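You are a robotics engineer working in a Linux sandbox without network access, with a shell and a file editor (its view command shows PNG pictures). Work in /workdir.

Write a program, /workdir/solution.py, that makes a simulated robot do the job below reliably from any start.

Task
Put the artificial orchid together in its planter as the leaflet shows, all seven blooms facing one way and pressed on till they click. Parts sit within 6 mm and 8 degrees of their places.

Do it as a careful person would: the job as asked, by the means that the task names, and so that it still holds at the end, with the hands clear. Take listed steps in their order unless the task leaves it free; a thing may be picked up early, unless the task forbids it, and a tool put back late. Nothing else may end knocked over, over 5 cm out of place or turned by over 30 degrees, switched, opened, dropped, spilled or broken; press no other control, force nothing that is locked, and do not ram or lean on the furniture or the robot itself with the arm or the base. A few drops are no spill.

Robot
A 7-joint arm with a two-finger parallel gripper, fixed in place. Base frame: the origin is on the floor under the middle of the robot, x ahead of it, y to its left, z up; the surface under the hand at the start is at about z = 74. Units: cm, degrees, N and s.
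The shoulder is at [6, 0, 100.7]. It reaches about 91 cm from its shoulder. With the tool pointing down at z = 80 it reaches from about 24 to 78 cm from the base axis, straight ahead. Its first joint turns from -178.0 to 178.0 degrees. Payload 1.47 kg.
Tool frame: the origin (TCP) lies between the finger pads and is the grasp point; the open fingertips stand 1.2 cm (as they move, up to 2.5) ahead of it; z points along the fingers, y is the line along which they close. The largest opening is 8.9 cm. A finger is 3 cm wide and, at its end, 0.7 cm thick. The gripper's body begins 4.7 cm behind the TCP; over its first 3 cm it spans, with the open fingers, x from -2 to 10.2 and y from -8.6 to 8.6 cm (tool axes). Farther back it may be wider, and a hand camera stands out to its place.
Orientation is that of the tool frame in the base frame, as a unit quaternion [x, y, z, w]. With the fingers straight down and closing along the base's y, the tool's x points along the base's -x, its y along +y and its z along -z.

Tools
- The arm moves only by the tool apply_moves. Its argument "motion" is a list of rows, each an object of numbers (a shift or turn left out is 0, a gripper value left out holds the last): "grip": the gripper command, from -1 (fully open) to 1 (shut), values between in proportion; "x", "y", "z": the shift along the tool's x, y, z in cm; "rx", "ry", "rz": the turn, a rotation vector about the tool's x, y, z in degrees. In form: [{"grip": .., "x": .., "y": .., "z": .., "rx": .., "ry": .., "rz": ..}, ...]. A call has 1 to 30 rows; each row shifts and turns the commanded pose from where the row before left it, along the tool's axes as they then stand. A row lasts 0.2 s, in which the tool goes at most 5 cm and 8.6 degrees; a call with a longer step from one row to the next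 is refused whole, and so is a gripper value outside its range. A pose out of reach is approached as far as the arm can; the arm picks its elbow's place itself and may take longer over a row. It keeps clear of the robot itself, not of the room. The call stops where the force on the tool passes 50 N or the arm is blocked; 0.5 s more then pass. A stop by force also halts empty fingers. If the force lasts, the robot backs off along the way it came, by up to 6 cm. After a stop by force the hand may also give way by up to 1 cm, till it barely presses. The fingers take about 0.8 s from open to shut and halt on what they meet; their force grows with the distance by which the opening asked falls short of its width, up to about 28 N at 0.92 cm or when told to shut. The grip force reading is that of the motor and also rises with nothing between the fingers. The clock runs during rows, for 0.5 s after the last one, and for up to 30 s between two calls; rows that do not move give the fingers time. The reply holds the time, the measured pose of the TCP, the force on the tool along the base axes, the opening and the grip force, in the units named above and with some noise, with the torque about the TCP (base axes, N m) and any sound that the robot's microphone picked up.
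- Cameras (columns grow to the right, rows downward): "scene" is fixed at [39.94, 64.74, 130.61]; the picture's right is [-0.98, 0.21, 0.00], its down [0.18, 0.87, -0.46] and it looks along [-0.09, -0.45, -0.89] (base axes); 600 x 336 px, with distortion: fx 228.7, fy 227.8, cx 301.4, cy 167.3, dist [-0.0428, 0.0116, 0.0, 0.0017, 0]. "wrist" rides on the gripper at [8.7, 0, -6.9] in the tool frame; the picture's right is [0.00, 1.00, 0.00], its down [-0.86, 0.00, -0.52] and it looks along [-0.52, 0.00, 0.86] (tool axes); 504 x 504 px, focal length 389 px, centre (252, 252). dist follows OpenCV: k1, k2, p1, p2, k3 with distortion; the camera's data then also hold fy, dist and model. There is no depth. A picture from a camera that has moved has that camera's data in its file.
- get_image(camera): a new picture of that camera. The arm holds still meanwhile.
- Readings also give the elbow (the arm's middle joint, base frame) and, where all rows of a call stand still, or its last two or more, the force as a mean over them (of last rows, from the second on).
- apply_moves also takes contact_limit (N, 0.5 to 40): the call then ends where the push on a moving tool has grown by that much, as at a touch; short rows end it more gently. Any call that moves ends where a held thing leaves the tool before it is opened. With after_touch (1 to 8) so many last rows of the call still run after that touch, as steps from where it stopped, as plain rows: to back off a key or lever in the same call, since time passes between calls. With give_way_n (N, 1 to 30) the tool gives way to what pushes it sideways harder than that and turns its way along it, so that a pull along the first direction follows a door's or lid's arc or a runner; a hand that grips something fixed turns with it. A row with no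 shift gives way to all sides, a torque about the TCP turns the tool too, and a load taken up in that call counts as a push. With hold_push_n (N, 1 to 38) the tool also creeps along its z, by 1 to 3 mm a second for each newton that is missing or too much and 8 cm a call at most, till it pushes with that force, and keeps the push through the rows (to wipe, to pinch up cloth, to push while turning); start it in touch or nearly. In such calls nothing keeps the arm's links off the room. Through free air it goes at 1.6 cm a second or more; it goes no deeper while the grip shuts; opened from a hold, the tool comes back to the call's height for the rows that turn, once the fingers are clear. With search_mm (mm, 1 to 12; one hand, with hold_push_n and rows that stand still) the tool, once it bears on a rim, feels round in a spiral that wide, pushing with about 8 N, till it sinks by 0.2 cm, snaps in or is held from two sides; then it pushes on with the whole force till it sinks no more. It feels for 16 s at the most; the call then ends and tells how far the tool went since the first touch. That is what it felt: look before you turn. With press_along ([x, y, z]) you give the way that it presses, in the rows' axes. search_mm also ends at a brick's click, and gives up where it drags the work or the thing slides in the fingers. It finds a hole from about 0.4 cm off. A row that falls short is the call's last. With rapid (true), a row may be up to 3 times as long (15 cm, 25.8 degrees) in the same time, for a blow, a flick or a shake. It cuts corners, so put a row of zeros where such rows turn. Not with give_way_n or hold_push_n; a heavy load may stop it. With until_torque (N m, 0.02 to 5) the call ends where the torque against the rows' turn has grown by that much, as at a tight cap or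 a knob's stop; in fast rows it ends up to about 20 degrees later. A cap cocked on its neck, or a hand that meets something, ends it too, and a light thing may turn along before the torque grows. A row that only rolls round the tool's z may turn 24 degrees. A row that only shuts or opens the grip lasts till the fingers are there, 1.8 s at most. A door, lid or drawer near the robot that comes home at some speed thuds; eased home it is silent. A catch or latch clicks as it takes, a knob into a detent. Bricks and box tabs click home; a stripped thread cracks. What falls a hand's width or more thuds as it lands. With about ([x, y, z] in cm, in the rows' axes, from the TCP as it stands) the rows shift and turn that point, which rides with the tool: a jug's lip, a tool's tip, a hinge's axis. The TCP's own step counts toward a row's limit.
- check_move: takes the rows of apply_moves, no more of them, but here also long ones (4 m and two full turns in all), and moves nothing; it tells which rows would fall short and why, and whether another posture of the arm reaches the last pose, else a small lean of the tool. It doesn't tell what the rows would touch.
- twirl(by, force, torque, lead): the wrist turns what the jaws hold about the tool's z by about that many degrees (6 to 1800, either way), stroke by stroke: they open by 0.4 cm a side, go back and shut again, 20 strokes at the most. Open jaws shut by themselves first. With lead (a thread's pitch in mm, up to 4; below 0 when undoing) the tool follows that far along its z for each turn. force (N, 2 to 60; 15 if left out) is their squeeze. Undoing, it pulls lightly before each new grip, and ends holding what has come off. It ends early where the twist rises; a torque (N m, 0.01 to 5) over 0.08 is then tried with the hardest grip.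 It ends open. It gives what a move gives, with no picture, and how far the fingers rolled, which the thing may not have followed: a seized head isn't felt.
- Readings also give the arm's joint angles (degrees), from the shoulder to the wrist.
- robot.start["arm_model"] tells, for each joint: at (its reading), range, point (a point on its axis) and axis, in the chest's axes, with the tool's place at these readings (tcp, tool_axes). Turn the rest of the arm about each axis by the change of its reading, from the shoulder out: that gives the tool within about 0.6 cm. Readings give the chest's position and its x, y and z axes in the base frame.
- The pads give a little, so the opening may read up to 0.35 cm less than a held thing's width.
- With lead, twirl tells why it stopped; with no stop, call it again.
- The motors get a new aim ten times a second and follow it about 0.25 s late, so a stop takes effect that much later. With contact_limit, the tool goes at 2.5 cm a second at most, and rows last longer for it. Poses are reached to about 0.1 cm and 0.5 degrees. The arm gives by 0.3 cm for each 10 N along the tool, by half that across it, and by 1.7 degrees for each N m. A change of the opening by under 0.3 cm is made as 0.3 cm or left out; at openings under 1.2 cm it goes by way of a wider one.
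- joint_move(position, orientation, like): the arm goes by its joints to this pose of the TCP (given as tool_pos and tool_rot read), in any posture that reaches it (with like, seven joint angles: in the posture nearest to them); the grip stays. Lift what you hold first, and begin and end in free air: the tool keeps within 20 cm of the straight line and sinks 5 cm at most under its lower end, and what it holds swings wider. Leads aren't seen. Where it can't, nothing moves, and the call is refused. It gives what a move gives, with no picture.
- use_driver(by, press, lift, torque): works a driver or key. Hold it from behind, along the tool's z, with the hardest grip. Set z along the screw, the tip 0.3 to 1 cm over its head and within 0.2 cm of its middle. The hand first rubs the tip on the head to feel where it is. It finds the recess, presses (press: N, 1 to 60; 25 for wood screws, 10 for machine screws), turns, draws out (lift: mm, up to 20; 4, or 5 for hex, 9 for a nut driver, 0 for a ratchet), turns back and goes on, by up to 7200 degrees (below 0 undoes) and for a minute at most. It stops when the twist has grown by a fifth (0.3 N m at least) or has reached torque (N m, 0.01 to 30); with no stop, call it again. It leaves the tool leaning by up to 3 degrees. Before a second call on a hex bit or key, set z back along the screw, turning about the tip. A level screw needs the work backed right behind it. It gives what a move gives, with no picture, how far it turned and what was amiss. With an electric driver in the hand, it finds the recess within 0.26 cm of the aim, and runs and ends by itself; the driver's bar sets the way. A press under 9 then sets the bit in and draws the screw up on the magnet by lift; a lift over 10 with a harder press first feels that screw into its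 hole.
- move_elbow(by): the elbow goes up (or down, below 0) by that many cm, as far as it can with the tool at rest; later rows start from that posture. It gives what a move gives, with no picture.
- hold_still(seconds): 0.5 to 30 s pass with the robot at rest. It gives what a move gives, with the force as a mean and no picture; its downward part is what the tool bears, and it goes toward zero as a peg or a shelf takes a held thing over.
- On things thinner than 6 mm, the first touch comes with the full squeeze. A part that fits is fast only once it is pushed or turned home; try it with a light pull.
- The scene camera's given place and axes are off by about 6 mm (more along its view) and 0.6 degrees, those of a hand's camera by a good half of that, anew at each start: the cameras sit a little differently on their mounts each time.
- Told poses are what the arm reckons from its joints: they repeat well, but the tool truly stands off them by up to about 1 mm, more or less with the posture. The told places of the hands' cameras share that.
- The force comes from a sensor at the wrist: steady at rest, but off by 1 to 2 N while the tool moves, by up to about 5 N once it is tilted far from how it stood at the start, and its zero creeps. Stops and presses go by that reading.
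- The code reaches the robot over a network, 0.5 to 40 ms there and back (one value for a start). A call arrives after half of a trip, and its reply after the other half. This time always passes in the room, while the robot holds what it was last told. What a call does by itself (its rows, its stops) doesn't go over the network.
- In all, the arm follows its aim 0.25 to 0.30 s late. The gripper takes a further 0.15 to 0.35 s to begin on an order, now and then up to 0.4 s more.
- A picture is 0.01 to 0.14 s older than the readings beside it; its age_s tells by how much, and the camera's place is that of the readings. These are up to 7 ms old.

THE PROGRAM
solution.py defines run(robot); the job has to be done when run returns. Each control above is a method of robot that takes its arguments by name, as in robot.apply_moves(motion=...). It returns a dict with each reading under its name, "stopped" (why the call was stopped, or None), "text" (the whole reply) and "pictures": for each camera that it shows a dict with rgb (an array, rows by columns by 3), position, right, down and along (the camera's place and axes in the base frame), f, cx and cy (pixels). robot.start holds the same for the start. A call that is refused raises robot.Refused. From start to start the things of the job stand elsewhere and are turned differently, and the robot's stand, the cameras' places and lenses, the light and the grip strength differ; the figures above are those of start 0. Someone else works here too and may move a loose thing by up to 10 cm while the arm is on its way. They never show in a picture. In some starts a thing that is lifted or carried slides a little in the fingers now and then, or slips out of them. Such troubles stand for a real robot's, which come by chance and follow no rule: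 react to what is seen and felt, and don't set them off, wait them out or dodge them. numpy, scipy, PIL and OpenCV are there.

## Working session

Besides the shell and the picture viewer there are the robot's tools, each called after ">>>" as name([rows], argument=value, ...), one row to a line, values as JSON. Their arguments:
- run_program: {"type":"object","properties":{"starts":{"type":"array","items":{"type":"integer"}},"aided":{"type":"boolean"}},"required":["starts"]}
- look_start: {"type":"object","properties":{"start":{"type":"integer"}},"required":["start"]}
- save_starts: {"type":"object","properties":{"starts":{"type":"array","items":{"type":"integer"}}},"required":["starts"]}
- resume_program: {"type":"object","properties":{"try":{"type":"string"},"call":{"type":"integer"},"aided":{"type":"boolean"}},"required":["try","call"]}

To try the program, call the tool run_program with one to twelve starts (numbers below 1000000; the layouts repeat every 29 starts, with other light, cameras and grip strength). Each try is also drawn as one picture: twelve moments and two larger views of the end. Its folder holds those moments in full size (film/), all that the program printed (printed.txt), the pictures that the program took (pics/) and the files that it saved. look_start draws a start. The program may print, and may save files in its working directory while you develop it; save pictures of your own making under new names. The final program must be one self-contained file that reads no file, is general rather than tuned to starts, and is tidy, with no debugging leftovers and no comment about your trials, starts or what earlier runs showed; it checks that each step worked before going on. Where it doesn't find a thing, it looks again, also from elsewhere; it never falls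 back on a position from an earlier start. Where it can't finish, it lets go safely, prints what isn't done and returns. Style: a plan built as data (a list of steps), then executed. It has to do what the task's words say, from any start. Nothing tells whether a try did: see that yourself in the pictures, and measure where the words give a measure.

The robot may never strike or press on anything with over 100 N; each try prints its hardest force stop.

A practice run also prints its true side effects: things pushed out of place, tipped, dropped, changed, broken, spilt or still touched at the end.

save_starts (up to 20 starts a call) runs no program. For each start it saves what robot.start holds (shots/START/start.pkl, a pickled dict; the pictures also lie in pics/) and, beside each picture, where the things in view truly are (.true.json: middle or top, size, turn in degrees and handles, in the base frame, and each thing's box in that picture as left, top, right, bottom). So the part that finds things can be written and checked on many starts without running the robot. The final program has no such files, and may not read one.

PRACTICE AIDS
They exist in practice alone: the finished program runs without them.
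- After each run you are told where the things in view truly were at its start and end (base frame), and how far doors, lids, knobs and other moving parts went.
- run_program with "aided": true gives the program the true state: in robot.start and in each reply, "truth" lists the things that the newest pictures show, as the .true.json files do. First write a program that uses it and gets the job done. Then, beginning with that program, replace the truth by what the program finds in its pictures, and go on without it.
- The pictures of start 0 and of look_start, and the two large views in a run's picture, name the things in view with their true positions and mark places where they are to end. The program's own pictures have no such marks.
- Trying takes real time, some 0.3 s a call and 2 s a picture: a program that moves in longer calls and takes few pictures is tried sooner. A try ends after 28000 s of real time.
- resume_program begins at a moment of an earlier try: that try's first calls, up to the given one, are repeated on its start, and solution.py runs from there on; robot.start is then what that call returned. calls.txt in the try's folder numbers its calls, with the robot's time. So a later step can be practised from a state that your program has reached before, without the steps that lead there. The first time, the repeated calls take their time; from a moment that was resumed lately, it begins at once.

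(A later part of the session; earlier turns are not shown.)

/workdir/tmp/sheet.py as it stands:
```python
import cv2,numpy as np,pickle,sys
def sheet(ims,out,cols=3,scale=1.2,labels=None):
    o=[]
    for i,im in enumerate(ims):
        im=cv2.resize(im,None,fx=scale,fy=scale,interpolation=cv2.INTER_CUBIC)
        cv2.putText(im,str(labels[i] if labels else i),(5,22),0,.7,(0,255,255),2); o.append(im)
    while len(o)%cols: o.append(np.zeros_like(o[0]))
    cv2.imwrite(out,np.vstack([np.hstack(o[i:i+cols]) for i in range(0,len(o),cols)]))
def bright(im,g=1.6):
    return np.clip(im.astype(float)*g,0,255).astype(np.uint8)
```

```bash
cd /workdir; cat prog/c_shapes.py prog/d_planning.py
```

```text
# ---------------------------------------------------------------- the things
class Block:
    """A thing made of boxes, each a pose and half sizes in the thing's frame."""

    def __init__(self, *boxes):
        self.boxes = [(T, np.array(half, float)) for T, half in boxes]
        self.pieces = [apply(T, grid([-1, 1], [-1, 1], [-1, 1]) * half) for T, half in self.boxes]

    def distance(self, points):
        least = np.full(len(points), np.inf)
        for T, half in self.boxes:
            out = np.abs((points - T[:3, 3]) @ T[:3, :3]) - half
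            least = np.minimum(least, length(np.maximum(out, 0)) + np.minimum(out.max(1), 0))
        return least

    def skin(self):
        return skin_of(self.pieces, 0.5)


class Part:
    """A thing made of convex pieces, each an array of corners, listed by colour."""

    def __init__(self, **coloured):
        self.coloured = coloured
        self.pieces = sum(coloured.values(), [])
        self.skin = skin_of(self.pieces, 0.2)
        self.tree = cKDTree(self.skin)
        self.low, self.high = self.skin.min(0), self.skin.max(0)

    def distance(self, points):
        least = length(np.maximum(0, np.maximum(self.low - points, points - self.high)))
        near = least < 7
        least[near] = self.tree.query(points[near], eps=0.03)[0]
        return least


def skin_of(pieces, cell):
    """Points spread over the surfaces of convex pieces."""
    points = []
    for piece in pieces:
        for corners in piece[ConvexHull(piece, qhull_options='QJ').simplices]:
            n = math.ceil(length(corners - np.roll(corners, 1, 0)).max() / cell * 1.3)
            a, b = np.triu_indices(n + 1)
            points.append(np.c_[a, b - a, n - b] / n @ corners)
    return thin_out(np.concatenate(points), cell)


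def slab(half_x, half_y, height):
    """A box that hangs below its frame."""
    return shift(0, 0, -height / 2), (half_x, half_y, height / 2)


def lathe(profile, at=(0, 0, 0), sides=16):
    """A round piece from its radii and heights."""
    around = np.arange(sides) * 360 / sides
    return np.concatenate([np.c_[r * cos(around), r * sin(around), np.full(sides, z)] for r, z in profile]) + at


def rod(a, b, radius):
    size = length(b - a)
    ends = [(0.7 * radius, -0.7 * radius), (radius, 0), (radius, size), (0.7 * radius, size + 0.7 * radius)]
    return apply(frame(b - a, Y, a), lathe(ends, sides=10))


PEG = 2.27
COLLAR = 0.67


def plug():
    """The square peg and the round collar of a leaf or spike. The frame's origin is the collar's foot."""
    return [grid([-0.4, 0.4], [-0.4, 0.4], [0, -PEG]), lathe([(COLLAR, 0), (COLLAR, 2.02), (0.5, 2.7)])]


def leaf(rib, widths, fold):
    """A leaf arching towards +x, from the control points of its midrib and its half widths."""
    def curve(u):
        k = np.arange(5)
        return np.array([1, 4, 6, 4, 1]) * u[:, None] ** k * (1 - u[:, None]) ** (4 - k) @ np.insert(rib, 1, 0, 1)
    u = np.linspace(0, 1, 15)
    normal = np.cross(unit(curve(u + 1e-4) - curve(u - 1e-4)), Y)
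    half = CubicSpline([0, .1, .25, .45, .65, .8, .92, 1], widths)(u)
    section = [(0, 0, 0.09), (0.5, 0.12, 0.1), (1, fold, 0.115)]
    return Part(green=plug() + [
        np.array([curve(u)[j] + side * half[j] * out * Y + (half[j] * rise + face * thick) * normal[j]
                  for j in (i, i + 1) for out, rise, thick in section for face in (1, -1)])
        for i in range(len(u) - 1) for side in (1, -1)])


PIN_FOOT, PIN_TOP = 0.89, 1.78


def spike(stems, pins):
    """A flower spike arching towards +x. The first stem ends in the bud; pins stand on the given nodes."""
    stems = [np.insert(np.array(stem, float), 1, 0, 1) for stem in stems]
    nodes = np.insert(np.array(pins, float), 1, 0, 1)
    pieces = plug() + [rod(a, b, 0.28) for stem in stems for a, b in zip(stem, stem[1:])]
    pieces.append(lathe([(0.66 * cos(a), 0.68 * sin(a)) for a in range(-75, 76, 30)], stems[0][-1], 10))
    for node in nodes:
        pieces += [lathe([(0.3, 0.1), (0.4, 0.45), (0.445, PIN_FOOT)], node, 12),
                   lathe([(0.19, PIN_FOOT), (0.19, PIN_TOP - 0.15), (0.1, PIN_TOP)], node, 10)]
    part = Part(green=pieces)
    part.stem, part.seats = stems[0], nodes + PIN_FOOT * Z
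    return part


CAP = 0.7


def bloom():
    """A bloom facing +x. The frame's origin is the foot of its cap."""
    u = np.array([0, .15, .3, .45, .6, .75, .85, .93, 1])
    petals = []
    for lean, size, width, peak, blunt, depth, slope in [
            (0, 2.417, 0.838, 1.442, 0.755, 0.786, 0.109), (79.5, 2.426, 1.248, 1.351, 0.661, 0.841, 0.12),
            (143.2, 2.477, 0.725, 1.57, 0.742, 0.823, 0.094), (180, 1.3, 0.44, 1.2, 0.6, 0.95, 0.42)]:
        half = width * np.sin(np.pi * (0.985 * u + 0.005) ** peak) ** blunt
        flat = np.array([(depth + slope * r + face, side * h, r)
                         for r, h in zip(u * size, half) for side in (1, -1) for face in (0.025, -0.025)])
        petals += [apply(shift(1.2 * Z) @ turn(X, a), flat) for a in {lean % 360, -lean % 360}]
    return Part(green=[lathe([(CAP, 0), (CAP, 1.75), (0.65, 1.86), (0.44, 2.0)], sides=24)], pink=petals)


SHAPES = {
    'long leaf': leaf([(0.231, 2.4), (1.048, 4.186), (4.674, 6.966), (10.505, 5.053), (12.467, 3.566)],
                      [0.704, 1.161, 1.83, 2.414, 2.367, 1.796, 1.01, 0.194], 0.347),
    'short leaf': leaf([(0.17, 2.4), (0.559, 4.18), (3.363, 7.141), (7.201, 5.014), (8.455, 3.617)],
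                       [0.611, 0.962, 1.546, 2.036, 1.986, 1.49, 0.83, 0.204], 0.325),
    'short spike': spike([[(0, 2.5), (0, 9.65), (1, 11.63), (3, 12.64), (8.3, 12.65), (13.5, 10.94), (15.78, 9.5)]],
                         [(3, 12.64), (8.3, 12.65), (13.5, 10.94)]),
    'tall spike': spike([[(0, 2.5), (0, 16.65), (0.4, 18.87), (1.4, 20.27), (6.7, 20.47), (11.9, 18.16), (14.17, 16.41)],
                         [(0, 15.5), (-2.04, 17.46), (-4, 18.16)]],
                        [(-4, 18.16), (1.4, 20.27), (6.7, 20.47), (11.9, 18.16)]),
    'bloom': bloom(),
    'moss': Block(slab(8.5, 2.8, 4)),
    'planter': Block(slab(10, 4.4, 7)),
    'leaf rack': Block(slab(13, 4.3, 3)),
    'spike rack': Block(slab(11.5, 4.6, 3)),
    'bloom rack': Block(slab(13, 5.4, 1.2)),
    'leaflet': Block((turn(Y, 30) @ shift(0.3, 0, 15.2), (0.5, 21.1, 15.2)), (shift(12, 0, 4), (7.5, 21.1, 4))),
    'room': Block((shift(0, 0, TABLE - 50), (200, 200, 50)), (shift(-10.2, 17.1, 120), (3, 3, 50)),
                  (shift(-10.2, 17.1, 150), (12, 12, 9))),
}


class Thing:
    def __init__(self, kind, T):
        self.kind, self.shape, self.T = kind, SHAPES[kind], T

    @property
    def place(self):
        return self.T[:3, 3]

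    def distance(self, points):
        return self.shape.distance((points - self.T[:3, 3]) @ self.T[:3, :3])


# ---------------------------------------------------------------- keeping clear
def ball_room(things, centres, radii):
    """The least gap between the things and each set of balls; centres is (sets, balls, 3)."""
    points = centres.reshape(-1, 3)
    least = np.full(len(points), np.inf)
    for thing in things:
        least = np.minimum(least, thing.distance(points))
    return (least.reshape(centres.shape[:-1]) - radii).min(-1)


def hand_room(things, tools, width):
    """The least gap between the things and the hand at each of the tool poses."""
    balls = np.r_[hand_balls(width, True), ARM_BALLS[-3:, 1:]]
    return ball_room(things, apply(np.asarray(tools), balls[:, :3]), balls[:, 3])


def arm_centres(frames):
    links = frames[:, ARM_BALLS[:, 0].astype(int)]
    return np.einsum('nkij,kj->nki', links[..., :3, :3], ARM_BALLS[:, 1:4]) + links[..., :3, 3]


class Space:
    """The free space for the arm with the hand at one opening, perhaps holding a part."""

    def __init__(self, things, width, load=None):
        self.things, self.hand = list(things), hand_balls(round(width, 1))
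        if load is not None:
            self.hand = np.r_[self.hand, np.insert(thin_out(load, 1.0), 3, 0.5, 1)]

    def arm_room(self, q):
        """The least gap between the arm's links and the things, or the robot itself."""
        frames = link_frames(q)
        arm, radii = arm_centres(frames), ARM_BALLS[:, 4]
        hand = apply(frames[:, 6], self.hand[:, :3])
        base = np.broadcast_to(BASE_BALLS[:, :3], (len(arm), len(BASE_BALLS), 3))
        inner, inner_radii = np.concatenate([base, arm[:, :12]], 1), np.r_[BASE_BALLS[:, 3], radii[:12]]
        to_hand = length(hand[:, :, None] - inner[:, None]) - self.hand[:, 3:] - inner_radii
        to_wrist = length(arm[:, 11:, None] - inner[:, None, :9]) - radii[11:, None] - inner_radii[:9]
        own = np.minimum(to_hand.min((1, 2)), to_wrist.min((1, 2)))
        return np.minimum(ball_room(self.things, arm[:, :-3], radii[:-3]), np.where(own < 1, own - 1, 99))

    def tool_room(self, tools):
        balls = np.r_[self.hand, ARM_BALLS[-3:, 1:]]
        return ball_room(self.things, apply(np.asarray(tools), balls[:, :3]), balls[:, 3])

    def room(self, q):
        return np.minimum(self.arm_room(q), self.tool_room(link_frames(q)[:, 6]))

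    def stances(self, T, near, ways=(), keep=6, step=6.0):
        """The best clear postures for tool pose T, with costs; the tool can go on by each shift in ways."""
        q = postures(T, step)
        if len(q):
            q = q[limit_room(q) > 4]
        if not len(q):
            return q, np.zeros(0)
        cost = awkwardness(q) + travel(q, near)
        order = np.argsort(cost)[:40]
        q, cost = q[order], cost[order]
        ok = self.arm_room(q) > 1.5
        end = q
        for way in ways:
            passed = follow(end, way)
            end = passed[-1]
            ok &= (limit_room(passed).min(0) > 4) & (self.arm_room(end) > 1.0)
            ok &= np.abs(np.diff(passed, axis=0)).max((0, 2)) < 12
            cost = cost + awkwardness(end)
        order = np.flatnonzero(ok)[np.argsort(cost[ok])][:keep]
        return q[order], cost[order]

    def route(self, start, goal, lean=180):
        """Postures that lead from start to goal in straight joint moves, well clear of things, or None."""
        ends = np.array([start, goal])
        end_tools, end_room = link_frames(ends)[:, 6], self.room(ends)

        def clear(a, b):
            q = a + np.linspace(0, 1, 2 + int(np.abs(b - a).sum() / 4))[:, None] * (b - a)
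            tools = link_frames(q)[:, 6]
            away = length(tools[:, None, :3, 3] - end_tools[:, :3, 3])
            need = np.minimum(3.5, (np.minimum(0.7 * end_room, end_room - 0.1) + 0.15 * away).min(1))
            if angle(tools[:, :3, 2], -Z).max() > max(min(lean, 105), angle(end_tools[:, :3, 2], -Z).max() + 3):
                return False
            return all((self.room(q[part]) >= need[part]).all() for part in (np.s_[::5], np.s_[:]))

        if clear(start, goal):
            return [goal]
        nodes = [start, goal]
        for q, T in zip(ends, end_tools):
            for way in (Z, unit(Z - T[:3, 2]), unit(Z + unit((SHOULDER - T[:3, 3]) * (1, 1, 0)))):
                nodes += list(follow(q, 32 * way, 4)[[2, 4, 6, 8], 0])
        random = np.random.default_rng(0)
        verdicts = {}
        for spread in (0, 25, 50, 80):
            mix = random.random((60 if spread else 0, 1))
            extra = start * mix + goal * (1 - mix) + random.normal(0, 1, (len(mix), 7)) * spread
            extra = np.r_[nodes[2:], extra] if not spread else extra
            extra = extra[(limit_room(extra) > 4) & (self.room(extra) > 3)]
            nodes = (nodes if spread else nodes[:2]) + list(extra[np.argsort(awkwardness(extra))][:24])
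            path = lazy_search(np.array(nodes), clear, verdicts)
            if path:
                return path
        return None


def travel(a, b):
    """A cost for going from one posture to another."""
    change = np.abs(np.asarray(a) - b)
    return 0.7 * change.max(-1) + 0.1 * change.sum(-1)


def lazy_search(nodes, clear, verdicts, patience=120):
    """The cheapest chain from node 0 to node 1; links are tested only when they are about to be used."""
    cost = travel(nodes[:, None], nodes[None]) + 25
    queue, done, tests = [(0, 0, [0])], set(), 0
    while queue and tests < patience:
        _, spent, chain = heapq.heappop(queue)
        here = chain[-1]
        if here in done:
            continue
        if len(chain) > 1:
            link = tuple(sorted(chain[-2:]))
            if link not in verdicts:
                verdicts[link] = clear(*nodes[list(link)])
                tests += 1
            if not verdicts[link]:
                continue
        if here == 1:
            return list(nodes[chain[1:]])
        done.add(here)
        for i in set(range(len(nodes))) - done:
            total = spent + cost[here, i]
            heapq.heappush(queue, (total + (cost[i, 1] if i != 1 else 0), total, chain + [i]))
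    return None
```

```bash
cd /workdir; cat src/base.py src/dev.py src/p4.py; cat tmp/eng.py tmp/cal.py tmp/mossfit.py tmp/planter.py
```

```text
import math
import numpy as np
import cv2
from scipy.spatial.transform import Rotation as Rot

def unit(v):
    v = np.asarray(v, float)
    return v / np.linalg.norm(v)
def rot(axis, deg):
    return Rot.from_rotvec(unit(axis) * math.radians(deg)).as_matrix()
def pose(R, p):
    T = np.eye(4); T[:3, :3] = R; T[:3, 3] = p
    return T
def inv(T):
    return pose(T[:3, :3].T, -T[:3, :3].T @ T[:3, 3])
DOWN = np.diag([-1., 1, -1])
CAM = pose(np.array([[0, 1, 0], [-0.8563, 0, -0.5164], [-0.5164, 0, 0.8563]]).T, [8.6, 0, -6.95])
def tool_of(r):
    return pose(Rot.from_quat(r['tool_rot']).as_matrix(), r['tool_pos'])
def look_pose(eye, target, up_hint=None):
    a = unit(np.subtract(target, eye))
    if up_hint is None: up_hint = [0,0,1]
    r = unit(np.cross(a, up_hint)); d = np.cross(a, r)
    return pose(np.array([r, d, a]).T, eye) @ inv(CAM)
class Arm:
    def __init__(s, robot):
        s.robot = robot; s.r = robot.start; s.cmd = tool_of(s.r); s.grip = -1
    def rows(s, T, cm=4.5, deg=8, start=None):
        A = s.cmd if start is None else start
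        rv = Rot.from_matrix(A[:3, :3].T @ T[:3, :3]).as_rotvec()
        d = T[:3, 3] - A[:3, 3]
        n = max(1, math.ceil(np.linalg.norm(d) / cm), math.ceil(math.degrees(np.linalg.norm(rv)) / deg))
        out = []; P = A
        for i in range(1, n + 1):
            Q = pose(A[:3, :3] @ Rot.from_rotvec(rv * i / n).as_matrix(), A[:3, 3] + d * i / n)
            D = inv(P) @ Q; w = np.degrees(Rot.from_matrix(D[:3, :3]).as_rotvec())
            out.append(dict(x=D[0, 3], y=D[1, 3], z=D[2, 3], rx=w[0], ry=w[1], rz=w[2], grip=s.grip)); P = Q
        return [{k: float(v) for k, v in r.items()} for r in out]
    def go(s, T, cm=4.5, deg=8, **kw):
        s.cmd = tool_of(s.r)
        rows = s.rows(T, cm, deg)
        for i in range(0, len(rows), 30):
            s.r = s.robot.apply_moves(motion=rows[i:i + 30], **kw)
            if s.r['stopped']: print('STOP', s.r['stopped']); break
        return s.r
    def joint(s, T, like=None):
        kw = {} if like is None else dict(like=[float(x) for x in like])
        s.r = s.robot.joint_move(position=[float(x) for x in T[:3, 3]], orientation=[float(x) for x in Rot.from_matrix(T[:3, :3]).as_quat()], **kw)
        return s.r
import pickle, time
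LOG=[]
def best_q(T, near):
    q = postures(T, 2.0)
    if not len(q): return None
    F = link_frames(q)
    margin = np.minimum(q - LIMITS[:, 0], LIMITS[:, 1] - q).min(1)
    cost = -F[:, 3, 2, 3] + 0.05 * np.abs(q - near).sum(1) + np.maximum(0, 20 - margin)
    return q[np.argmin(cost)]
def tip(w): return 5.91+math.sqrt(5.5**2-(w/2-.9)**2)-8.9
def up(T,h):
    U=T.copy();U[2,3]+=h;return U
def back(T,h): return T@pose(np.eye(3),[0,0,-h])
def frame(z,y,p):
    z=unit(z);y=unit(np.array(y)-np.dot(y,z)*z);return pose(np.array([np.cross(y,z),y,z]).T,p)
class Dev(Arm):
    def say(s,tag,full=False):
        r=s.r;print(f"{tag}: t={r['time_s']} p={r['tool_pos']} F={r['force']} M={r['wrist_torque']} w={r['gripper_width']} gf={r['grasp_force']} stop={r['stopped']}")
        ex=[l for l in r['text'].split('\n') if not l.startswith(('time_s','tool_','force','wrist_t','gripper_w','grasp_f','joint ang','elbow','chest'))]
        if ex: print('   ',ex)
    def T(s): return tool_of(s.r)
    def jm(s,T,hi=None):
        near=np.array(s.r['joint angles']);q=best_q(T,near)
        if hi:
            U=s.T();U[2,3]=max(U[2,3],hi);s.go(U)
            U=T.copy();U[2,3]=max(U[2,3],hi);s.joint(U,best_q(U,q))
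        s.joint(T,q)
    def still(s,t=.5): s.r=s.robot.hold_still(seconds=t);return s.r
    def hand(s,w,n=1):
        s.grip=1. if w<=0 else float(1-w/4.4)
        s.r=s.robot.apply_moves(motion=[dict(grip=s.grip)]*n)
    def shot(s,name):
        s.still();p=s.robot.get_image(camera='wrist')
        LOG.append((name,p['pictures']['wrist'],{k:v for k,v in s.r.items() if k not in ('pictures','truth')}))
        pickle.dump(LOG,open('ex.pkl','wb'))
    def look(s,tgt,dist,az,tilt,name,hi=None,flip=False):
        d = np.array([math.sin(math.radians(tilt))*math.cos(math.radians(az)), math.sin(math.radians(tilt))*math.sin(math.radians(az)), math.cos(math.radians(tilt))])
        T=look_pose(np.array(tgt)+dist*d, tgt, np.array([math.cos(math.radians(az)), math.sin(math.radians(az)), 0])*(-1 if flip else 1))
        s.jm(T,hi);s.shot(name)
    def shift(s,d,n=1,still=0,**kw):
        v=s.T()[:3,:3].T@np.array(d,float)/n
        s.r=s.robot.apply_moves(motion=[dict(x=float(v[0]),y=float(v[1]),z=float(v[2]),grip=s.grip)]*n+[dict(grip=s.grip)]*still,**kw)
def ortho(R):
    u,_,vt=np.linalg.svd(R);return u@vt
def sd(a): return math.sin(math.radians(a))
def cd(a): return math.cos(math.radians(a))
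MOSS=pose(rot([0,0,1],62.42),[47.507,7.55,82.43])
LEAF=pose(ortho(np.array([[0.158,-0.987,0.009],[0.987,0.158,0.036],[-0.037,0.003,0.999]])),[46.79,28.26,77.04])
def tipgrasp(z,y,p,w): return back(frame(z,y,p),tip(w))
def run(robot):
    a=Dev(robot);rng=np.random.default_rng(2);log=[];pics=[];cart=[]
    a.shift([0,0,10],4)
    def ok(Q):
        F=link_frames(Q);P=np.concatenate([F[:,3:,:3,3],F[:,6:,:3,3]-10*F[:,6:,:3,2],F[:,6:,:3,3]-22*F[:,6:,:3,2],F[:,6:,:3,3]-8*F[:,6:,:3,2]+9*F[:,6:,:3,0]],1)
        return F[:,6,2,2].max()<.05 and P[...,2].min()>108 and P[-1,3,2]<128 and np.hypot(P[...,0]+10,P[...,1]-17).min()>18 and np.hypot(P[:,1:,0]-6,P[:,1:,1]).min()>20 and P[...,0].max()<80 and P[:,1:,0].min()>10 and (Q>LIMITS[:,0]+4).all() and (Q<LIMITS[:,1]-4).all() and Q[:,5].max()<160
    def tryq(q):
        try:
            a.joint(link_frames(q)[0,6],q);return np.array(a.r['joint angles'])
        except robot.Refused as e: return str(e)
    for k in range(150):
        q0=np.array(a.r['joint angles'])
        for j in range(3000):
            q=q0+rng.uniform(-35,35,7)
            if ok(q0+np.linspace(.5,1,4)[:,None]*(q-q0)): break
        else: print('stuck');break
        res=tryq(q);log.append((q0,q,res))
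        if isinstance(res,str) or np.abs(res-q).max()>12: print(k,np.round(q0),np.round(q),res)
        if isinstance(res,str):
            for f in (1,.5,.25):
                res=tryq(q0+(q-q0)*f);print('   retry',f,res)
                if not isinstance(res,str): break
        if k%6==5:
            d=unit(rng.normal(size=3))*8;d[2]=abs(d[2]);qa=a.r['joint angles'];a.shift(d,4,1);qb=a.r['joint angles'];a.shift([0,0,0],5);qc=a.r['joint angles'];a.shift(-d,4,1)
            cart.append((qa,d,qb,qc,a.r['joint angles']))
    pickle.dump((log,cart),open('j.pkl','wb'))
exec(open('/workdir/src/base.py').read());exec(open('/workdir/src/kin.py').read())
import pickle,sys
sys.path.insert(0,'/workdir/tmp')
from sheet import *
from scipy.optimize import least_squares
from scipy import ndimage
def small(v):
    return pose(Rot.from_rotvec(np.radians(v[3:6])).as_matrix(), v[:3])
def ortho(R):
    u,_,vt=np.linalg.svd(R);return u@vt
CAM0=pose(ortho(np.array([[0, 1, 0], [-0.856, 0, -0.517], [-0.517, 0, 0.856]]).T), [8.68, 0, -6.93])
class V:
    def __init__(s,p,tool_pos=None):
        s.rgb=p['rgb'];s.img=s.rgb.astype('f4');s.f=p['f'];s.c=np.array([p['cx'],p['cy']])
        s.P0=pose(ortho(np.array([p['right'],p['down'],p['along']]).T),p['position'])
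        s.Pc=s.P0.copy()
        if tool_pos is not None:
            T=s.P0@inv(CAM0);T[:3,3]=tool_pos;s.P0=T@CAM0
        s.P=s.P0
    def cal(s,d):
        s.P=s.P0@small(d)
        if len(d)>6: s.f=389.4+d[6]
    def proj(s,X):
        Y=(X-s.P[:3,3])@s.P[:3,:3];return s.f*Y[...,:2]/Y[...,2:]+s.c-0.5
    def ray(s,uv):
        uv=np.asarray(uv,float);d=np.concatenate([(uv+0.5-s.c)/s.f,np.ones(uv.shape[:-1]+(1,))],-1);return d@s.P[:3,:3].T
    def onz(s,uv,z):
        d=s.ray(uv);return s.P[:3,3]+d*((z-s.P[2,3])/d[...,2:])
def app(T,X): return X@T[:3,:3].T+T[:3,3]
def sample(im,uv):
    return cv2.remap(im,uv[...,0].astype('f4'),uv[...,1].astype('f4'),cv2.INTER_LINEAR,borderMode=cv2.BORDER_REPLICATE)
def step_edges(feat,uv,n,reach):
    """strongest fall of feat along n"""
    t=np.arange(-reach-2,reach+2.01,0.5)
    prof=sample(feat,uv[:,None]+n[:,None]*t[None,:,None])
    g=-ndimage.gaussian_filter1d(prof,1.6,axis=1,order=1,mode='nearest')*2
    k=np.argmax(g[:,4:-4],1)+4;i=np.arange(len(k))
    a,b,c=g[i,k-1],g[i,k],g[i,k+1]
    off=t[k]+0.5*np.clip(0.5*(a-c)/(a-2*b+c-1e-9),-1,1)
    ok=(b>=a)&(b>=c)&(uv.min(1)>reach+2)&(uv.max(1)<501-reach)
    return off,b*ok
def finger_mask():
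    m=np.zeros((504,504),'u1')
    cv2.fillPoly(m,[np.array([[0,400],[40,305],[100,305],[125,400],[85,504],[0,504]]),np.array([[504,400],[464,305],[404,305],[379,400],[419,504],[504,504]])],1)
    return m
FM=finger_mask()
def square(cx,cy,hx,hy,n=5,frac=.7):
    t=np.linspace(-frac,frac,n);P=[];N=[]
    for sx in (1,-1):
        P+=[(cx+sx*hx,cy+k*hy,0) for k in t];N+=[(sx,0,0)]*n
        P+=[(cx+k*hx,cy+sx*hy,0) for k in t];N+=[(0,sx,0)]*n
    return np.array(P),np.array(N,float)
def img_normal(v,X,N,up=(0,0,1)):
    uv=v.proj(X);tn=v.proj(X+0.05*np.cross(N,up))-uv;n=np.stack([tn[:,1],-tn[:,0]],1);n/=np.linalg.norm(n,axis=1,keepdims=True)
    n*=np.sign(dots(n,v.proj(X+0.05*N)-uv))[:,None];return uv,n
def show(v,uvs,g=.7,cols=((0,0,255),(255,0,0),(0,255,255)),S=2):
    im=cv2.resize(((v.rgb[:,:,::-1]/255.)**g*255).astype('u1'),None,fx=S,fy=S,interpolation=cv2.INTER_CUBIC)
    for uv,c in zip(uvs,cols):
        for p in uv: cv2.circle(im,(int((p[0]+.5)*S),int((p[1]+.5)*S)),1,c,-1)
    return im

def prep(v,gain=None):
    b=cv2.GaussianBlur(v.img,(0,0),1.5)
    if gain is None:
        ch=np.log(b[...,[0,2]]+3)-np.log(b[...,1:2]+3)
        ok=(np.abs(ch).max(2)<.22)&(FM==0)&(b[...,1]>25)&(b[...,1]<235)
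        med=np.median(ch[ok],0);gain=np.array([np.exp(-med[0]),1,np.exp(-med[1])],'f4')
    w=cv2.GaussianBlur(v.img*gain,(0,0),.7);R,G,B=w.transpose(2,0,1)
    v.green=np.minimum(2*G-R-B,3*(G-R))/(R+G+B+30)
    v.pink=(np.minimum(R,B)-G)/(R+G+B+30)
    v.pg=np.clip((v.green-.04)/.06,0,1)
    return v
def outline(v,X,pieces,gap=3.0):
    uv=v.proj(X).astype('f4');I=[];J=[];hulls=[]
    for p in pieces:
        h=p[cv2.convexHull(uv[p],returnPoints=False)[:,0]];hulls.append(h);I.append(h);J.append(np.roll(h,-1))
    I=np.concatenate(I);J=np.concatenate(J)
    m=np.zeros((1008,1008),'u1')
    for h in hulls: cv2.fillConvexPoly(m,np.round((uv[h]*2+.5)*16).astype('i4'),1,cv2.LINE_8,4)
    e=uv[J]-uv[I];ln=np.linalg.norm(e,axis=1)+1e-9
    cum=np.r_[0,np.cumsum(ln)];s=np.arange(gap/2,cum[-1],gap);k=np.searchsorted(cum,s)-1;t=(s-cum[k])/ln[k]
    I,J=I[k],J[k];n=np.stack([e[k,1],-e[k,0]],1)/ln[k,None];p=uv[I]+t[:,None]*e[k]
    q=np.round((p+1.0*n)*2+.5).astype(int);q2=np.round((p+2.5*n)*2+.5).astype(int)
    ok=(p.min(1)>4)&(p.max(1)<499);q=np.clip(q,0,1007);q2=np.clip(q2,0,1007)
    ok&=(m[q[:,1],q[:,0]]==0)&(m[q2[:,1],q2[:,0]]==0)
    return I[ok],J[ok],t[ok],p[ok],n[ok]
def class_edges(v,prob,uv,n,reach):
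    t=np.arange(-reach-3,reach+3.01,0.5);pts=uv[:,None]+n[:,None]*t[None,:,None]
    P=sample(prob,pts);C=sample(v.img,pts)
    g=np.linalg.norm(ndimage.gaussian_filter1d(C,1.4,axis=1,order=1,mode='nearest')*2,axis=2)
    inside=np.maximum(P[:,2:-10],P[:,4:-8]);outside=1-np.minimum(P[:,10:-2],P[:,11:-1])
    gm=g[:,6:-6];peak=(gm>=g[:,5:-7])&(gm>=g[:,7:-5])
    score=inside*outside*peak*gm/(gm+6)*(1-.3*np.abs(t[6:-6])/reach)
    k=np.argmax(score,1);i=np.arange(len(k));w=score[i,k];k+=6
    a,b,c=g[i,k-1],g[i,k],g[i,k+1]
    return t[k]+0.5*np.clip(0.5*(a-c)/(a-2*b+c-1e-9),-1,1),w
def ring(r,z,n=16,c=(0,0)):
    a=np.arange(n)*2*np.pi/n;return np.stack([c[0]+r*np.cos(a),c[1]+r*np.sin(a),np.full(n,z)],1)
def join(parts):
    X=np.concatenate(parts);o=np.cumsum([0]+[len(p) for p in parts]);return X,[np.arange(o[i],o[i+1]) for i in range(len(parts))]
def fitshape(groups,build,s0,poses,prior,reaches=(12,8,5,3,2,2),sig_pose=None,occl=None,prob='pg',verbose=True):
    """groups: list of list of views, one pose each"""
    s=np.array(s0,float);poses=[p.copy() for p in poses];ns=len(s)
    for reach in reaches:
        X,pieces=build(s);obs=[]
        for gi,(views,T) in enumerate(zip(groups,poses)):
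            for v in views:
                W=app(T,X);I,J,t,p,n=outline(v,W,pieces)
                off,w=class_edges(v,getattr(v,prob),p,n,reach)
                ok=(w>.25)&(sample(FM,p[None])[0]==0)
                if occl is not None: ok&=occl(v,W[I]*(1-t[:,None])+W[J]*t[:,None],gi)
                obs.append((gi,v,I[ok],J[ok],t[ok,None],(p+n*off[:,None])[ok],n[ok]))
        def res(y,split=False):
            X,_=build(y[:ns]);W=[app(T@small(y[ns+6*i:ns+6*i+6]),X) for i,T in enumerate(poses)]
            r=[dots(v.proj(W[gi][I]*(1-t)+W[gi][J]*t)-b,n) for gi,v,I,J,t,b,n in obs]
            if split: return r
            return np.concatenate(r+[prior(y[:ns],[T@small(y[ns+6*i:ns+6*i+6]) for i,T in enumerate(poses)]),y[ns:]*.05])
        y=least_squares(res,np.r_[s,np.zeros(6*len(poses))],loss='cauchy',f_scale=max(.5,reach/4),max_nfev=12,x_scale=np.r_[np.full(ns,.1),np.tile([.1,.1,.1,1,1,1],len(poses))]).x
        r=np.concatenate(res(y,True))
        s=y[:ns];poses=[T@small(y[ns+6*i:ns+6*i+6]) for i,T in enumerate(poses)]
        if verbose: print(reach,len(r),'med',np.round(np.median(np.abs(r)),2),'p90',np.round(np.percentile(np.abs(r),90),2))
    return s,poses,obs
def load(run,name):
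    L=pickle.load(open(f'/workdir/runs/{run}/ex.pkl','rb'));x=np.load(f'/workdir/runs/{run}/cal.npy');o=[]
    for n,p,r in L:
        if name in n:
            v=V(p,r['tool_pos']);v.cal(x[:6]);o.append(prep(v))
    return o
def rectify(v,o,ex,ey,xr,yr,S=25,step=1,g=.7):
    xx,yy=np.meshgrid(np.arange(xr[0]*S,xr[1]*S)/S,np.arange(yr[1]*S,yr[0]*S,-1)/S)
    uv=v.proj(np.array(o)+xx[...,None]*np.array(ex)+yy[...,None]*np.array(ey))
    im=cv2.remap(v.rgb[:,:,::-1].copy(),uv[...,0].astype('f4'),uv[...,1].astype('f4'),cv2.INTER_CUBIC);im=((im/255.)**g*255).astype('u1')
    for x in np.arange(math.ceil(xr[0]),xr[1],step):
        for y in np.arange(math.ceil(yr[0]),yr[1],step): cv2.circle(im,(int((x-xr[0])*S),int((yr[1]-y)*S)),1,(0,0,255),-1)
    for x in np.arange(math.ceil(xr[0]),xr[1],step): cv2.putText(im,f'{x:g}',(int((x-xr[0])*S)-6,im.shape[0]-4),0,.33,(0,0,255))
    for y in np.arange(math.ceil(yr[0]),yr[1],step): cv2.putText(im,f'{y:g}',(0,int((yr[1]-y)*S)+4),0,.33,(0,0,255))
    return im
exec(open('/workdir/tmp/eng.py').read())
def sockets(g):
    a,b,c=g[:3];return [(a,0),(-a,0),(b,0),(-b,0),(0,c),(0,-c)]
def moss_model(g):
    P=[];N=[];S=[]
    for x,y in sockets(g):
        for h,sg in ((g[3],1),(g[4],-1)):
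            p,n=square(x,y,h,h);P.append(p);N.append(n);S+=[sg]*len(p)
    return np.concatenate(P),np.concatenate(N),np.array(S)
def blobs(v):
    r=cv2.GaussianBlur(v.img[...,0],(0,0),1)
    m=(r>0.6*np.percentile(r,99.8)).astype('u1')
    out=[]
    for th in (.5,.6,.7):
        cs,h=cv2.findContours((r>th*np.percentile(r,99.8)).astype('u1'),cv2.RETR_CCOMP,cv2.CHAIN_APPROX_NONE)
        for c,hh in zip(cs,h[0]):
            if hh[3]>=0 and 40<cv2.contourArea(c)<900 and cv2.contourArea(cs[hh[3]])<6*cv2.contourArea(c): out.append(c[:,0].mean(0))
    return np.array(out)
def calib(views,x0,free_geo=True,free_f=False,verbose=True):
    g0=np.array([6.3,2.9,1.35,.7,.37])
    x=np.r_[np.zeros(7),x0,g0]
    def M(x): return pose(rot([0,0,1],x[10]),x[7:10])
    def setc(x):
        for v in views: v.cal(x[:7])
    # blobs first
    B=[blobs(v) for v in views]
    for it in range(3):
        setc(x);obs=[]
        for v,b in zip(views,B):
            if not len(b): continue
            uv=v.proj(app(M(x),np.array([(a,c,0) for a,c in sockets(x[11:])])))
            d=np.linalg.norm(b[:,None]-uv[None],axis=2);k=d.argmin(1);ok=d.min(1)<20
            obs.append((v,k[ok],b[ok]))
        def res(y):
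            setc(y);S=app(M(y),np.array([(a,c,0) for a,c in sockets(y[11:])]))
            return np.concatenate([(v.proj(S[k])-b).ravel() for v,k,b in obs]+[y[:6],y[6:7]*100,y[14:]-g0[3:]])
        x=least_squares(res,x,loss='soft_l1').x
    for reach in (4,2,2):
        setc(x);obs=[]
        P,N,S=moss_model(x[11:]);T=M(x)
        for v in views:
            uv,n=img_normal(v,app(T,P),N@T[:3,:3].T);n*=S[:,None]
            off,w=step_edges(v.img[...,0],uv,n,reach)
            ok=(w>8)&(sample(FM,uv[None])[0]==0)
            obs.append((v,np.flatnonzero(ok),(uv+n*off[:,None])[ok],n[ok]))
        def res(y,split=False):
            setc(y);X=app(M(y),moss_model(y[11:])[0])
            r=[dots(v.proj(X[k])-b,n) for v,k,b,n in obs]
            if split: return r
            return np.concatenate(r+[y[:6]*.3,y[6:7]*(0.01 if free_f else 100)])
        x=least_squares(res,x,loss='soft_l1',f_scale=.5).x
    if verbose:
        print('cam',np.round(x[:7],3),'moss',np.round(x[7:11],3),'geo',np.round(x[11:],3))
        print('rms',[ (len(r),round(float(np.std(r)),2)) for r in res(x,True)])
    return x
if __name__=='__main__':
  for run,x0 in (('007_start6',[32.8,9.2,78,-97]),('007_start12',[26.3,-36.1,78,-105])):
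    L=pickle.load(open(f'/workdir/runs/{run}/ex.pkl','rb'))
    for mode in (0,1):
        views=[V(p,r['tool_pos'] if mode else None) for n,p,r in L if n=='moss']
        x=calib(views,x0)
    calib(views,x0,free_f=True)
    calib(views[::2],x0);calib(views[1::2],x0)
    print(np.round([ (v.Pc[:3,3]-v.P0[:3,3]) for v in views],2))
    np.save(f'/workdir/runs/{run}/cal.npy',x)
__name__='x'
exec(open('/workdir/tmp/cal.py').read())
GEO=[6.6,3,1.4,.712,.386]
def mossfit(vs,T):
    P,N,S=moss_model(GEO)
    for reach in (6,3,2,2):
        obs=[]
        for v in vs:
            uv,n=img_normal(v,app(T,P),N@T[:3,:3].T);n*=S[:,None]
            off,w=step_edges(v.img[...,0],uv,n,reach);ok=(w>8)&(sample(FM,uv[None])[0]==0)
            obs.append((v,np.flatnonzero(ok),(uv+n*off[:,None])[ok],n[ok]))
        res=lambda y:np.concatenate([dots(v.proj(app(T@small(y),P[k]))-b,n) for v,k,b,n in obs])
        y=least_squares(res,np.zeros(6),loss='cauchy',f_scale=.5).x;r=res(y);T=T@small(y)
    print('moss',np.round(T[:3,3],3),np.round(Rot.from_matrix(T[:3,:3]).as_euler('ZYX',degrees=True),2),len(r),np.std(r).round(2));return T
exec(open('/workdir/tmp/eng.py').read())
vs=load('008_start6','planter')
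# params: x y yaw, ztop, L W l w, depth
x=np.array([47.6,7.5,62,81,10,4.4,8.6,2.9])
def model(x):
    T=pose(rot([0,0,1],x[2]),[x[0],x[1],x[3]])
    p1,n1=square(0,0,x[4],x[5],25,.9);p2,n2=square(0,0,x[6],x[7],25,.9)
    return T,np.r_[p1,p2],np.r_[n1,-n2]
for reach in (8,4,2,2):
    T,P,N=model(x);obs=[]
    for v in vs:
        uv,n=img_normal(v,app(T,P),N@T[:3,:3].T)
        off,w=step_edges(v.img.mean(2),uv,n,reach);ok=(w>3)&(sample(FM,uv[None])[0]==0)
        obs.append((v,np.flatnonzero(ok),(uv+n*off[:,None])[ok],n[ok]))
    def res(y):
        T,P,N=model(y);X=app(T,P)
        return np.concatenate([dots(v.proj(X[k])-b,n) for v,k,b,n in obs])
    x=least_squares(res,x,loss='soft_l1',f_scale=.5).x;print(np.round(x,3),np.std(res(x)))
T,P,N=model(x)
ims=[]
for v in vs:
    F=square(0,0,x[6],x[7],12,1)[0]
    ims.append(show(v,[v.proj(app(T,P)),v.proj(app(T,F-[0,0,2.8])),v.proj(app(T,square(0,0,x[4],x[5],12,1)[0]-[0,0,7]))],g=1.3)[:800,100:900])
sheet(ims,'tmp/a.png',2,1)
```

```bash
cd /workdir; cat tmp/leaf.py tmp/spike.py tmp/bloom.py tmp/sh.py tmp/tab.py; cat runs/010_start6/calls.txt | tail -30
```

```text
__name__='x'
exec(open('/workdir/tmp/cal.py').read())
from scipy.interpolate import CubicSpline
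NS=14
def leaf(s):
    peg,pl,cr,ch,cr2,ch2=s[:6]
    B=np.array([[s[6],2.4],s[7:9],s[9:11],s[11:13],s[13:15]])
    u=np.linspace(0,1,NS+1);k=np.arange(5)
    bern=lambda u:np.array([1,4,6,4,1])*u[:,None]**k*(1-u[:,None])**(4-k)
    c=bern(u)@B;tn=bern(u+1e-4)@B-bern(u-1e-4)@B;tn/=np.linalg.norm(tn,axis=1,keepdims=True);nn=np.stack([-tn[:,1],tn[:,0]],1)
    hw=CubicSpline([0,.1,.25,.45,.65,.8,.92,1],s[15:23])(u)
    f1,f2,th,the=s[23:27]
    def P(i,y,h): p=c[i]+nn[i]*h;return [p[0],y,p[1]]
    parts=[np.array([[a*peg,b*peg,z] for a in(1,-1) for b in (1,-1) for z in (0,-pl)]),np.concatenate([ring(cr,0),ring(cr,ch),ring(cr2,ch2)])]
    for i in range(NS):
        for sd in (1,-1):
            parts.append(np.array([P(j,sd*hw[j]*a,hw[j]*f+e*t) for j in (i,i+1) for a,f,t in ((0,0,th),(.5,f2,(th+the)/2),(1,f1,the)) for e in (1,-1)]))
    return join(parts)
def load(run,name):
    L=pickle.load(open(f'/workdir/runs/{run}/ex.pkl','rb'));x=np.load(f'/workdir/runs/{run}/cal.npy');o=[]
    for n,p,r in L:
        if name in n:
            v=V(p,r['tool_pos']);v.cal(x[:6]);o.append(prep(v))
    return o
def lie(c,yaw,side,kind):
    R=rot([0,0,1],yaw)@rot([1,0,0],side*80);return pose(R,np.array(c)-R@np.array([6 if kind=='long' else 4,0,2.2]))
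def stand(c,yaw,kind):
    R=rot([0,0,1],yaw)@rot([0,1,0],2);T=pose(R,np.array(c)-R@np.array([6 if kind=='long' else 4,0,1.9]));T[2,3]=77;return T
def iou_init(views,X,pieces,cands):
    best=None
    for T in cands:
        sc=0
        for v in views:
            m=np.zeros((504,504),'u1');uv=v.proj(app(T,X)).astype('i4')
            for p in pieces: cv2.fillConvexPoly(m,cv2.convexHull(uv[p]),1)
            sc+=(v.pg*m).sum()/(m.sum()+1)
        if best is None or sc>best[0]: best=(sc,T)
    return best[1]
S0={'long':[.35,2,.65,2.0,.5,2.45,0, .2,5.2, 5,7.5, 10,6, 12.6,3, .45,1.1,1.9,2.5,2.2,1.6,.8,.2, .3,.12,.15,.1],
    'short':[.35,2,.65,2.0,.5,2.45,0, 0,5.2, 3.5,7.5, 7,6.2, 8.6,3.5, .45,.9,1.6,2.1,1.9,1.3,.7,.2, .3,.12,.15,.1]}
data={'long':[('007_start6',[47.7,34.2,78.7],81),('007_start12',[43.4,-6.7,75.3],27)],
      'short':[('007_start12',[37.1,8.1,78.8],87),('007_start6',[28.3,43.3,75.2],104),('007_start6',[31.3,19.9,75.2],-152),('007_start12',[24.2,-19.4,75.2],113)]}
out={}
for kind in ('long','short'):
    groups=[];poses=[];s0=np.array(S0[kind]);X,pieces=leaf(s0)
    for run,c,yaw in data[kind]:
        vs=load(run,str(c));groups.append(vs)
        poses.append(stand(c,yaw,kind) if c[2]>78 else iou_init(vs,X,pieces,[lie(c,yaw,sd,kind) for sd in (1,-1)]))
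    def occl(v,W,gi):
        if gi==0: return W[:,2]>77.0
        return np.ones(len(W),bool)
    s,poses,obs=fitshape(groups,leaf,s0,poses,lambda s,P:np.r_[(s-s0)*30,(P[0][2,3]-77)*20],reaches=(25,15),occl=occl)
    s,poses,obs=fitshape(groups,leaf,s,poses,lambda s,P:np.r_[(s-s0)*1,(P[0][2,3]-77)*20],reaches=(15,10,6,4,3,2,2),occl=occl)
    print(kind,np.round(s,3).tolist());X,pieces=leaf(s);print(X.min(0),X.max(0),X.max(0)-X.min(0))
    for T in poses: print(np.round(T[:3].ravel(),3).tolist(), 'minz',app(T,X)[:,2].min().round(2))
    ims=[show(v,[outline(v,app(poses[gi],X),pieces)[3],b])[160:848,160:848] for gi,v,I,J,t,b,n in obs]
    sheet(ims[:15:2]+ims[15::3][:4],f'/workdir/tmp/{kind}.png',4,.68)
    out[kind]=(s,poses)
pickle.dump(out,open('/workdir/tmp/leaf.pkl','wb'))
exec(open('/workdir/tmp/eng.py').read())
vs=load('008_start6','spike')
def tube(a,b,r,n=10):
    a=np.array([a[0],0,a[1]]);b=np.array([b[0],0,b[1]]);d=unit(b-a);e=np.cross(d,[0,1,0]);t=np.arange(n)*2*np.pi/n
    c=r*(np.outer(np.cos(t),e)+np.outer(np.sin(t),[0,1,0]))
    return np.r_[a+c,b+c,a-d*r*.7+c*.7,b+d*r*.7+c*.7]
def ball(c,r):
    return np.concatenate([ring(r*math.cos(a),c[1]+r*math.sin(a),10,(c[0],0)) for a in np.radians([-75,-45,-15,15,45,75])])
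def make(kind):
    def build(s):
        cr,ch,cr2,ch2,sr,br,kr,kz0,kr2,kz1,pr,pz,nr=s[:13];n=s[13:].reshape(-1,2)
        parts=[np.concatenate([ring(cr,0),ring(cr,ch),ring(cr2,ch2)])]
        if kind=='short':
            chain=[(0,2.5)]+list(n[:6]);pins=n[2:5];bud=n[5];extra=[]
        else:
            chain=[(0,2.5)]+list(n[:6]);pins=n[[2,3,4,8]];bud=n[5];extra=[(n[6],n[7]),(n[7],n[8])]
        for a,b in list(zip(chain,chain[1:]))+extra: parts.append(tube(a,b,sr))
        parts.append(ball(bud,br))
        for x,z in pins:
            parts+=[np.r_[ring(nr,z,10,(x,0)),ring(nr,z+kz0,10,(x,0))],np.r_[ring(kr,z+kz0,12,(x,0)),ring(kr2,z+kz1,12,(x,0))],np.r_[ring(pr,z+kz1,10,(x,0)),ring(pr,z+pz-.15,10,(x,0)),ring(pr*.5,z+pz,10,(x,0))]]
        return join(parts)
    return build
base=[.68,2.0,.5,2.7,.28,.6,.45,.55,.3,1.0,.19,1.7,.25]
S0={'short':base+[0,9.5,1,11.6,3.1,12.6,8.4,12.6,13.5,10.9,15.9,9.4],'tall':base+[0,16.5,.5,19,1.6,20.2,7,20.4,12.1,18.1,14.3,16.4,0,15.5,-1.9,17.5,-3.8,18.3]}
B=pose(rot([0,0,1],-101),[53.2,-17.9,77])
P0={'short':B@pose(rot([0,0,1],180)@rot([0,1,0],2),[9.5,-2.8,0]),'tall':B@pose(rot([0,1,0],2),[-4,2.8,0])}
out={};ov=[[] for v in vs]
for kind in S0:
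    s0=np.array(S0[kind]);b=make(kind)
    s,poses,obs=fitshape([vs],b,s0,[P0[kind]],lambda s,P:np.r_[(s-s0)*30,(P[0][2,3]-77)*20],reaches=(12,8))
    s,poses,obs=fitshape([vs],b,s,poses,lambda s,P:np.r_[(s-s0)*1,(P[0][2,3]-77)*20,s[13]*100],reaches=(8,5,3,2,2,1.5),occl=lambda v,W,g:W[:,2]>77.1)
    print(kind,np.round(s[:13],3).tolist(),np.round(s[13:],2).reshape(-1,2).tolist());print(np.round(poses[0],3));X,pc=b(s);print(X.min(0),X.max(0))
    for i,v in enumerate(vs): ov[i].append(outline(v,app(poses[0],X),pc,2)[3])
    out[kind]=(s,poses[0])
pickle.dump(out,open('tmp/spike.pkl','wb'))
sheet([show(vs[i],ov[i],S=4)[600:1800,300:1900] for i in (1,2)],'tmp/a.png',1,1)
exec(open('/workdir/tmp/eng.py').read())
vs=load('008_start6','bloom')
for v in vs: v.pp=np.clip((v.pink-.01)/.04,0,1)
def cap(s):
    r,h,r2,h2,r3,h3=s[:6]
    return join([np.concatenate([ring(r,0,24),ring(r,h,24),ring(r2,h2,24),ring(r3,h3,24)])])
U=np.array([0,.15,.3,.45,.6,.75,.85,.93,1])
def petals(s):
    zc=s[0];parts=[]
    for j,(ang,L,W,pk,ex,x0,k) in enumerate(s[1:].reshape(3,7)):
        hw=W*np.sin(np.pi*(U*.985+.005)**pk)**ex
        for sd in ((1,) if j==0 else (1,-1)):
            a=math.radians(ang*10)*(j>0);d=np.array([sd*math.sin(a),math.cos(a)]);e=np.array([d[1],-d[0]])
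            p=np.array([d*u*L+e*w*g for u,w in zip(U,hw) for g in (1,-1)])
            x=x0+k*(p@d)
            parts.append(np.r_[np.c_[x-.025,p[:,0],p[:,1]+zc],np.c_[x+.025,p[:,0],p[:,1]+zc]])
    return join(parts)
T0=pose(rot([0,0,1],180)@rot([0,1,0],4),[32.35,-14.9,76.95])
sc=np.array([.69,1.6,.6,1.85,.3,2.05]);sp=np.array([1.2, 0,2.4,.85,1.3,.7,.8,.08, 8.2,2.45,1.2,1.3,.7,.85,.1, 14.2,2.45,.75,1.3,.7,.8,.08])
Ts=[T0,T0@np.eye(4)];Ts[1]=pose(T0[:3,:3],T0[:3,3]+[0.05,-6.8,0])
Ts.append(pose(T0[:3,:3],T0[:3,3]+[6.8,3.4,0]))
s=np.r_[sc,sp];s0=s.copy()
def build(s):
    X1,p1=cap(s[:6]);X2,p2=petals(s[6:]);return np.r_[X1,X2],p1,[p+len(X1) for p in p2]
ns=len(s)
for reach in (8,6,4,3,2,2,2):
    X,p1,p2=build(s);obs=[]
    for gi,T in enumerate(Ts):
        for v in vs:
            W=app(T,X)
            for pcs,prob in ((p1,v.pg),(p2,v.pp)):
                if pcs is p1 and (v.P[:3,3]-T[:3,3])@T[:3,0]>0.25*np.linalg.norm(v.P[:3,3]-T[:3,3]): continue
                I,J,t,p,n=outline(v,W,pcs,2)
                if not len(I): continue
                off,w=class_edges(v,prob,p,n,reach);ok=(w>.25)&(sample(FM,p[None])[0]==0)
                obs.append((gi,v,I[ok],J[ok],t[ok,None],(p+n*off[:,None])[ok],n[ok]))
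    def res(y,split=False):
        X=build(y[:ns])[0];W=[app(T@small(y[ns+6*i:ns+6*i+6]),X) for i,T in enumerate(Ts)]
        r=[dots(v.proj(W[gi][I]*(1-t)+W[gi][J]*t)-b,n) for gi,v,I,J,t,b,n in obs]
        if split: return r
        return np.concatenate(r+[(y[:ns]-s0)*(20 if reach>6 else 3),y[ns:]*.05])
    y=least_squares(res,np.r_[s,np.zeros(6*len(Ts))],loss='cauchy',f_scale=max(.5,reach/4),max_nfev=15,x_scale=np.r_[np.full(ns,.1),np.tile([.1,.1,.1,1,1,1],len(Ts))]).x
    r=np.concatenate(res(y,True));s=y[:ns];Ts=[T@small(y[ns+6*i:ns+6*i+6]) for i,T in enumerate(Ts)]
    print(reach,len(r),np.median(np.abs(r)),np.percentile(np.abs(r),90))
print(np.round(s,3).tolist())
for T in Ts: print(np.round(T[:3],3))
X,p1,p2=build(s);print(X.min(0),X.max(0))
ims=[]
for v in vs[:6]:
    c=(v.proj(Ts[0][:3,3]+[0,0,1])*4).astype(int)
    im=show(v,[np.concatenate([outline(v,app(T,X),p,2)[3] for T in Ts]) for p in (p1,p2)],S=4)
    ims.append(im[max(c[1]-330,0):max(c[1]-330,0)+660,c[0]-330:c[0]+330])
sheet(ims,'tmp/a.png',3,.9)
pickle.dump((s,Ts),open('tmp/bloom.pkl','wb'))
import sys,pickle,cv2,numpy as np
sys.path.insert(0,'/workdir/tmp')
from sheet import *
import glob
run=sorted(glob.glob('/workdir/runs/%s*'%sys.argv[1]))[-1]
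L=pickle.load(open(run+'/ex.pkl','rb'))
cols=int(sys.argv[2]) if len(sys.argv)>2 else 3
sheet([((p['rgb'][:,:,::-1]/255.)**.7*255).astype('u1') for n,p,r in L],'/workdir/tmp/a.png',cols,min(1.3,3.6/cols),[n for n,p,r in L])
import json,numpy as np
for s in range(31):
    T={}
    for c in ('scene','wrist'):
        for t in json.load(open(f'shots/{s}/pics/000_{c}.true.json'))['things']:
            T[(t['name'],tuple(t['centre']))]=t
    print('--',s, len(T))
    nb=0
    o=[]
    for k,t in T.items():
        if t['name']=='orchid bloom':
            nb+=1
            if nb>1: continue
        o.append(f"{t['name'].replace('flower ','').replace('orchid ','').replace('stone ','')}:{t['centre']} y{t['yaw']:.0f} t{t['tilt']}")
    print('; '.join(o))
9 11.0 s apply_moves
10 12.0 s hold_still
11 13.8 s apply_moves
12 15.3 s hold_still
13 16.3 s hold_still
14 16.3 s get_image
15 17.7 s joint_move
16 18.7 s hold_still
17 19.9 s apply_moves
18 20.9 s hold_still
19 21.9 s hold_still
20 21.9 s get_image
21 25.0 s apply_moves
22 26.0 s hold_still
23 27.0 s hold_still
24 27.0 s get_image
25 28.2 s apply_moves
26 29.2 s hold_still
27 31.4 s apply_moves
28 32.5 s hold_still
29 33.8 s apply_moves
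30 39.8 s joint_move
31 40.8 s hold_still
32 40.9 s get_image
33 43.4 s joint_move
34 44.4 s hold_still
35 44.4 s get_image
36 48.8 s joint_move
37 49.8 s hold_still
38 49.9 s get_image
```

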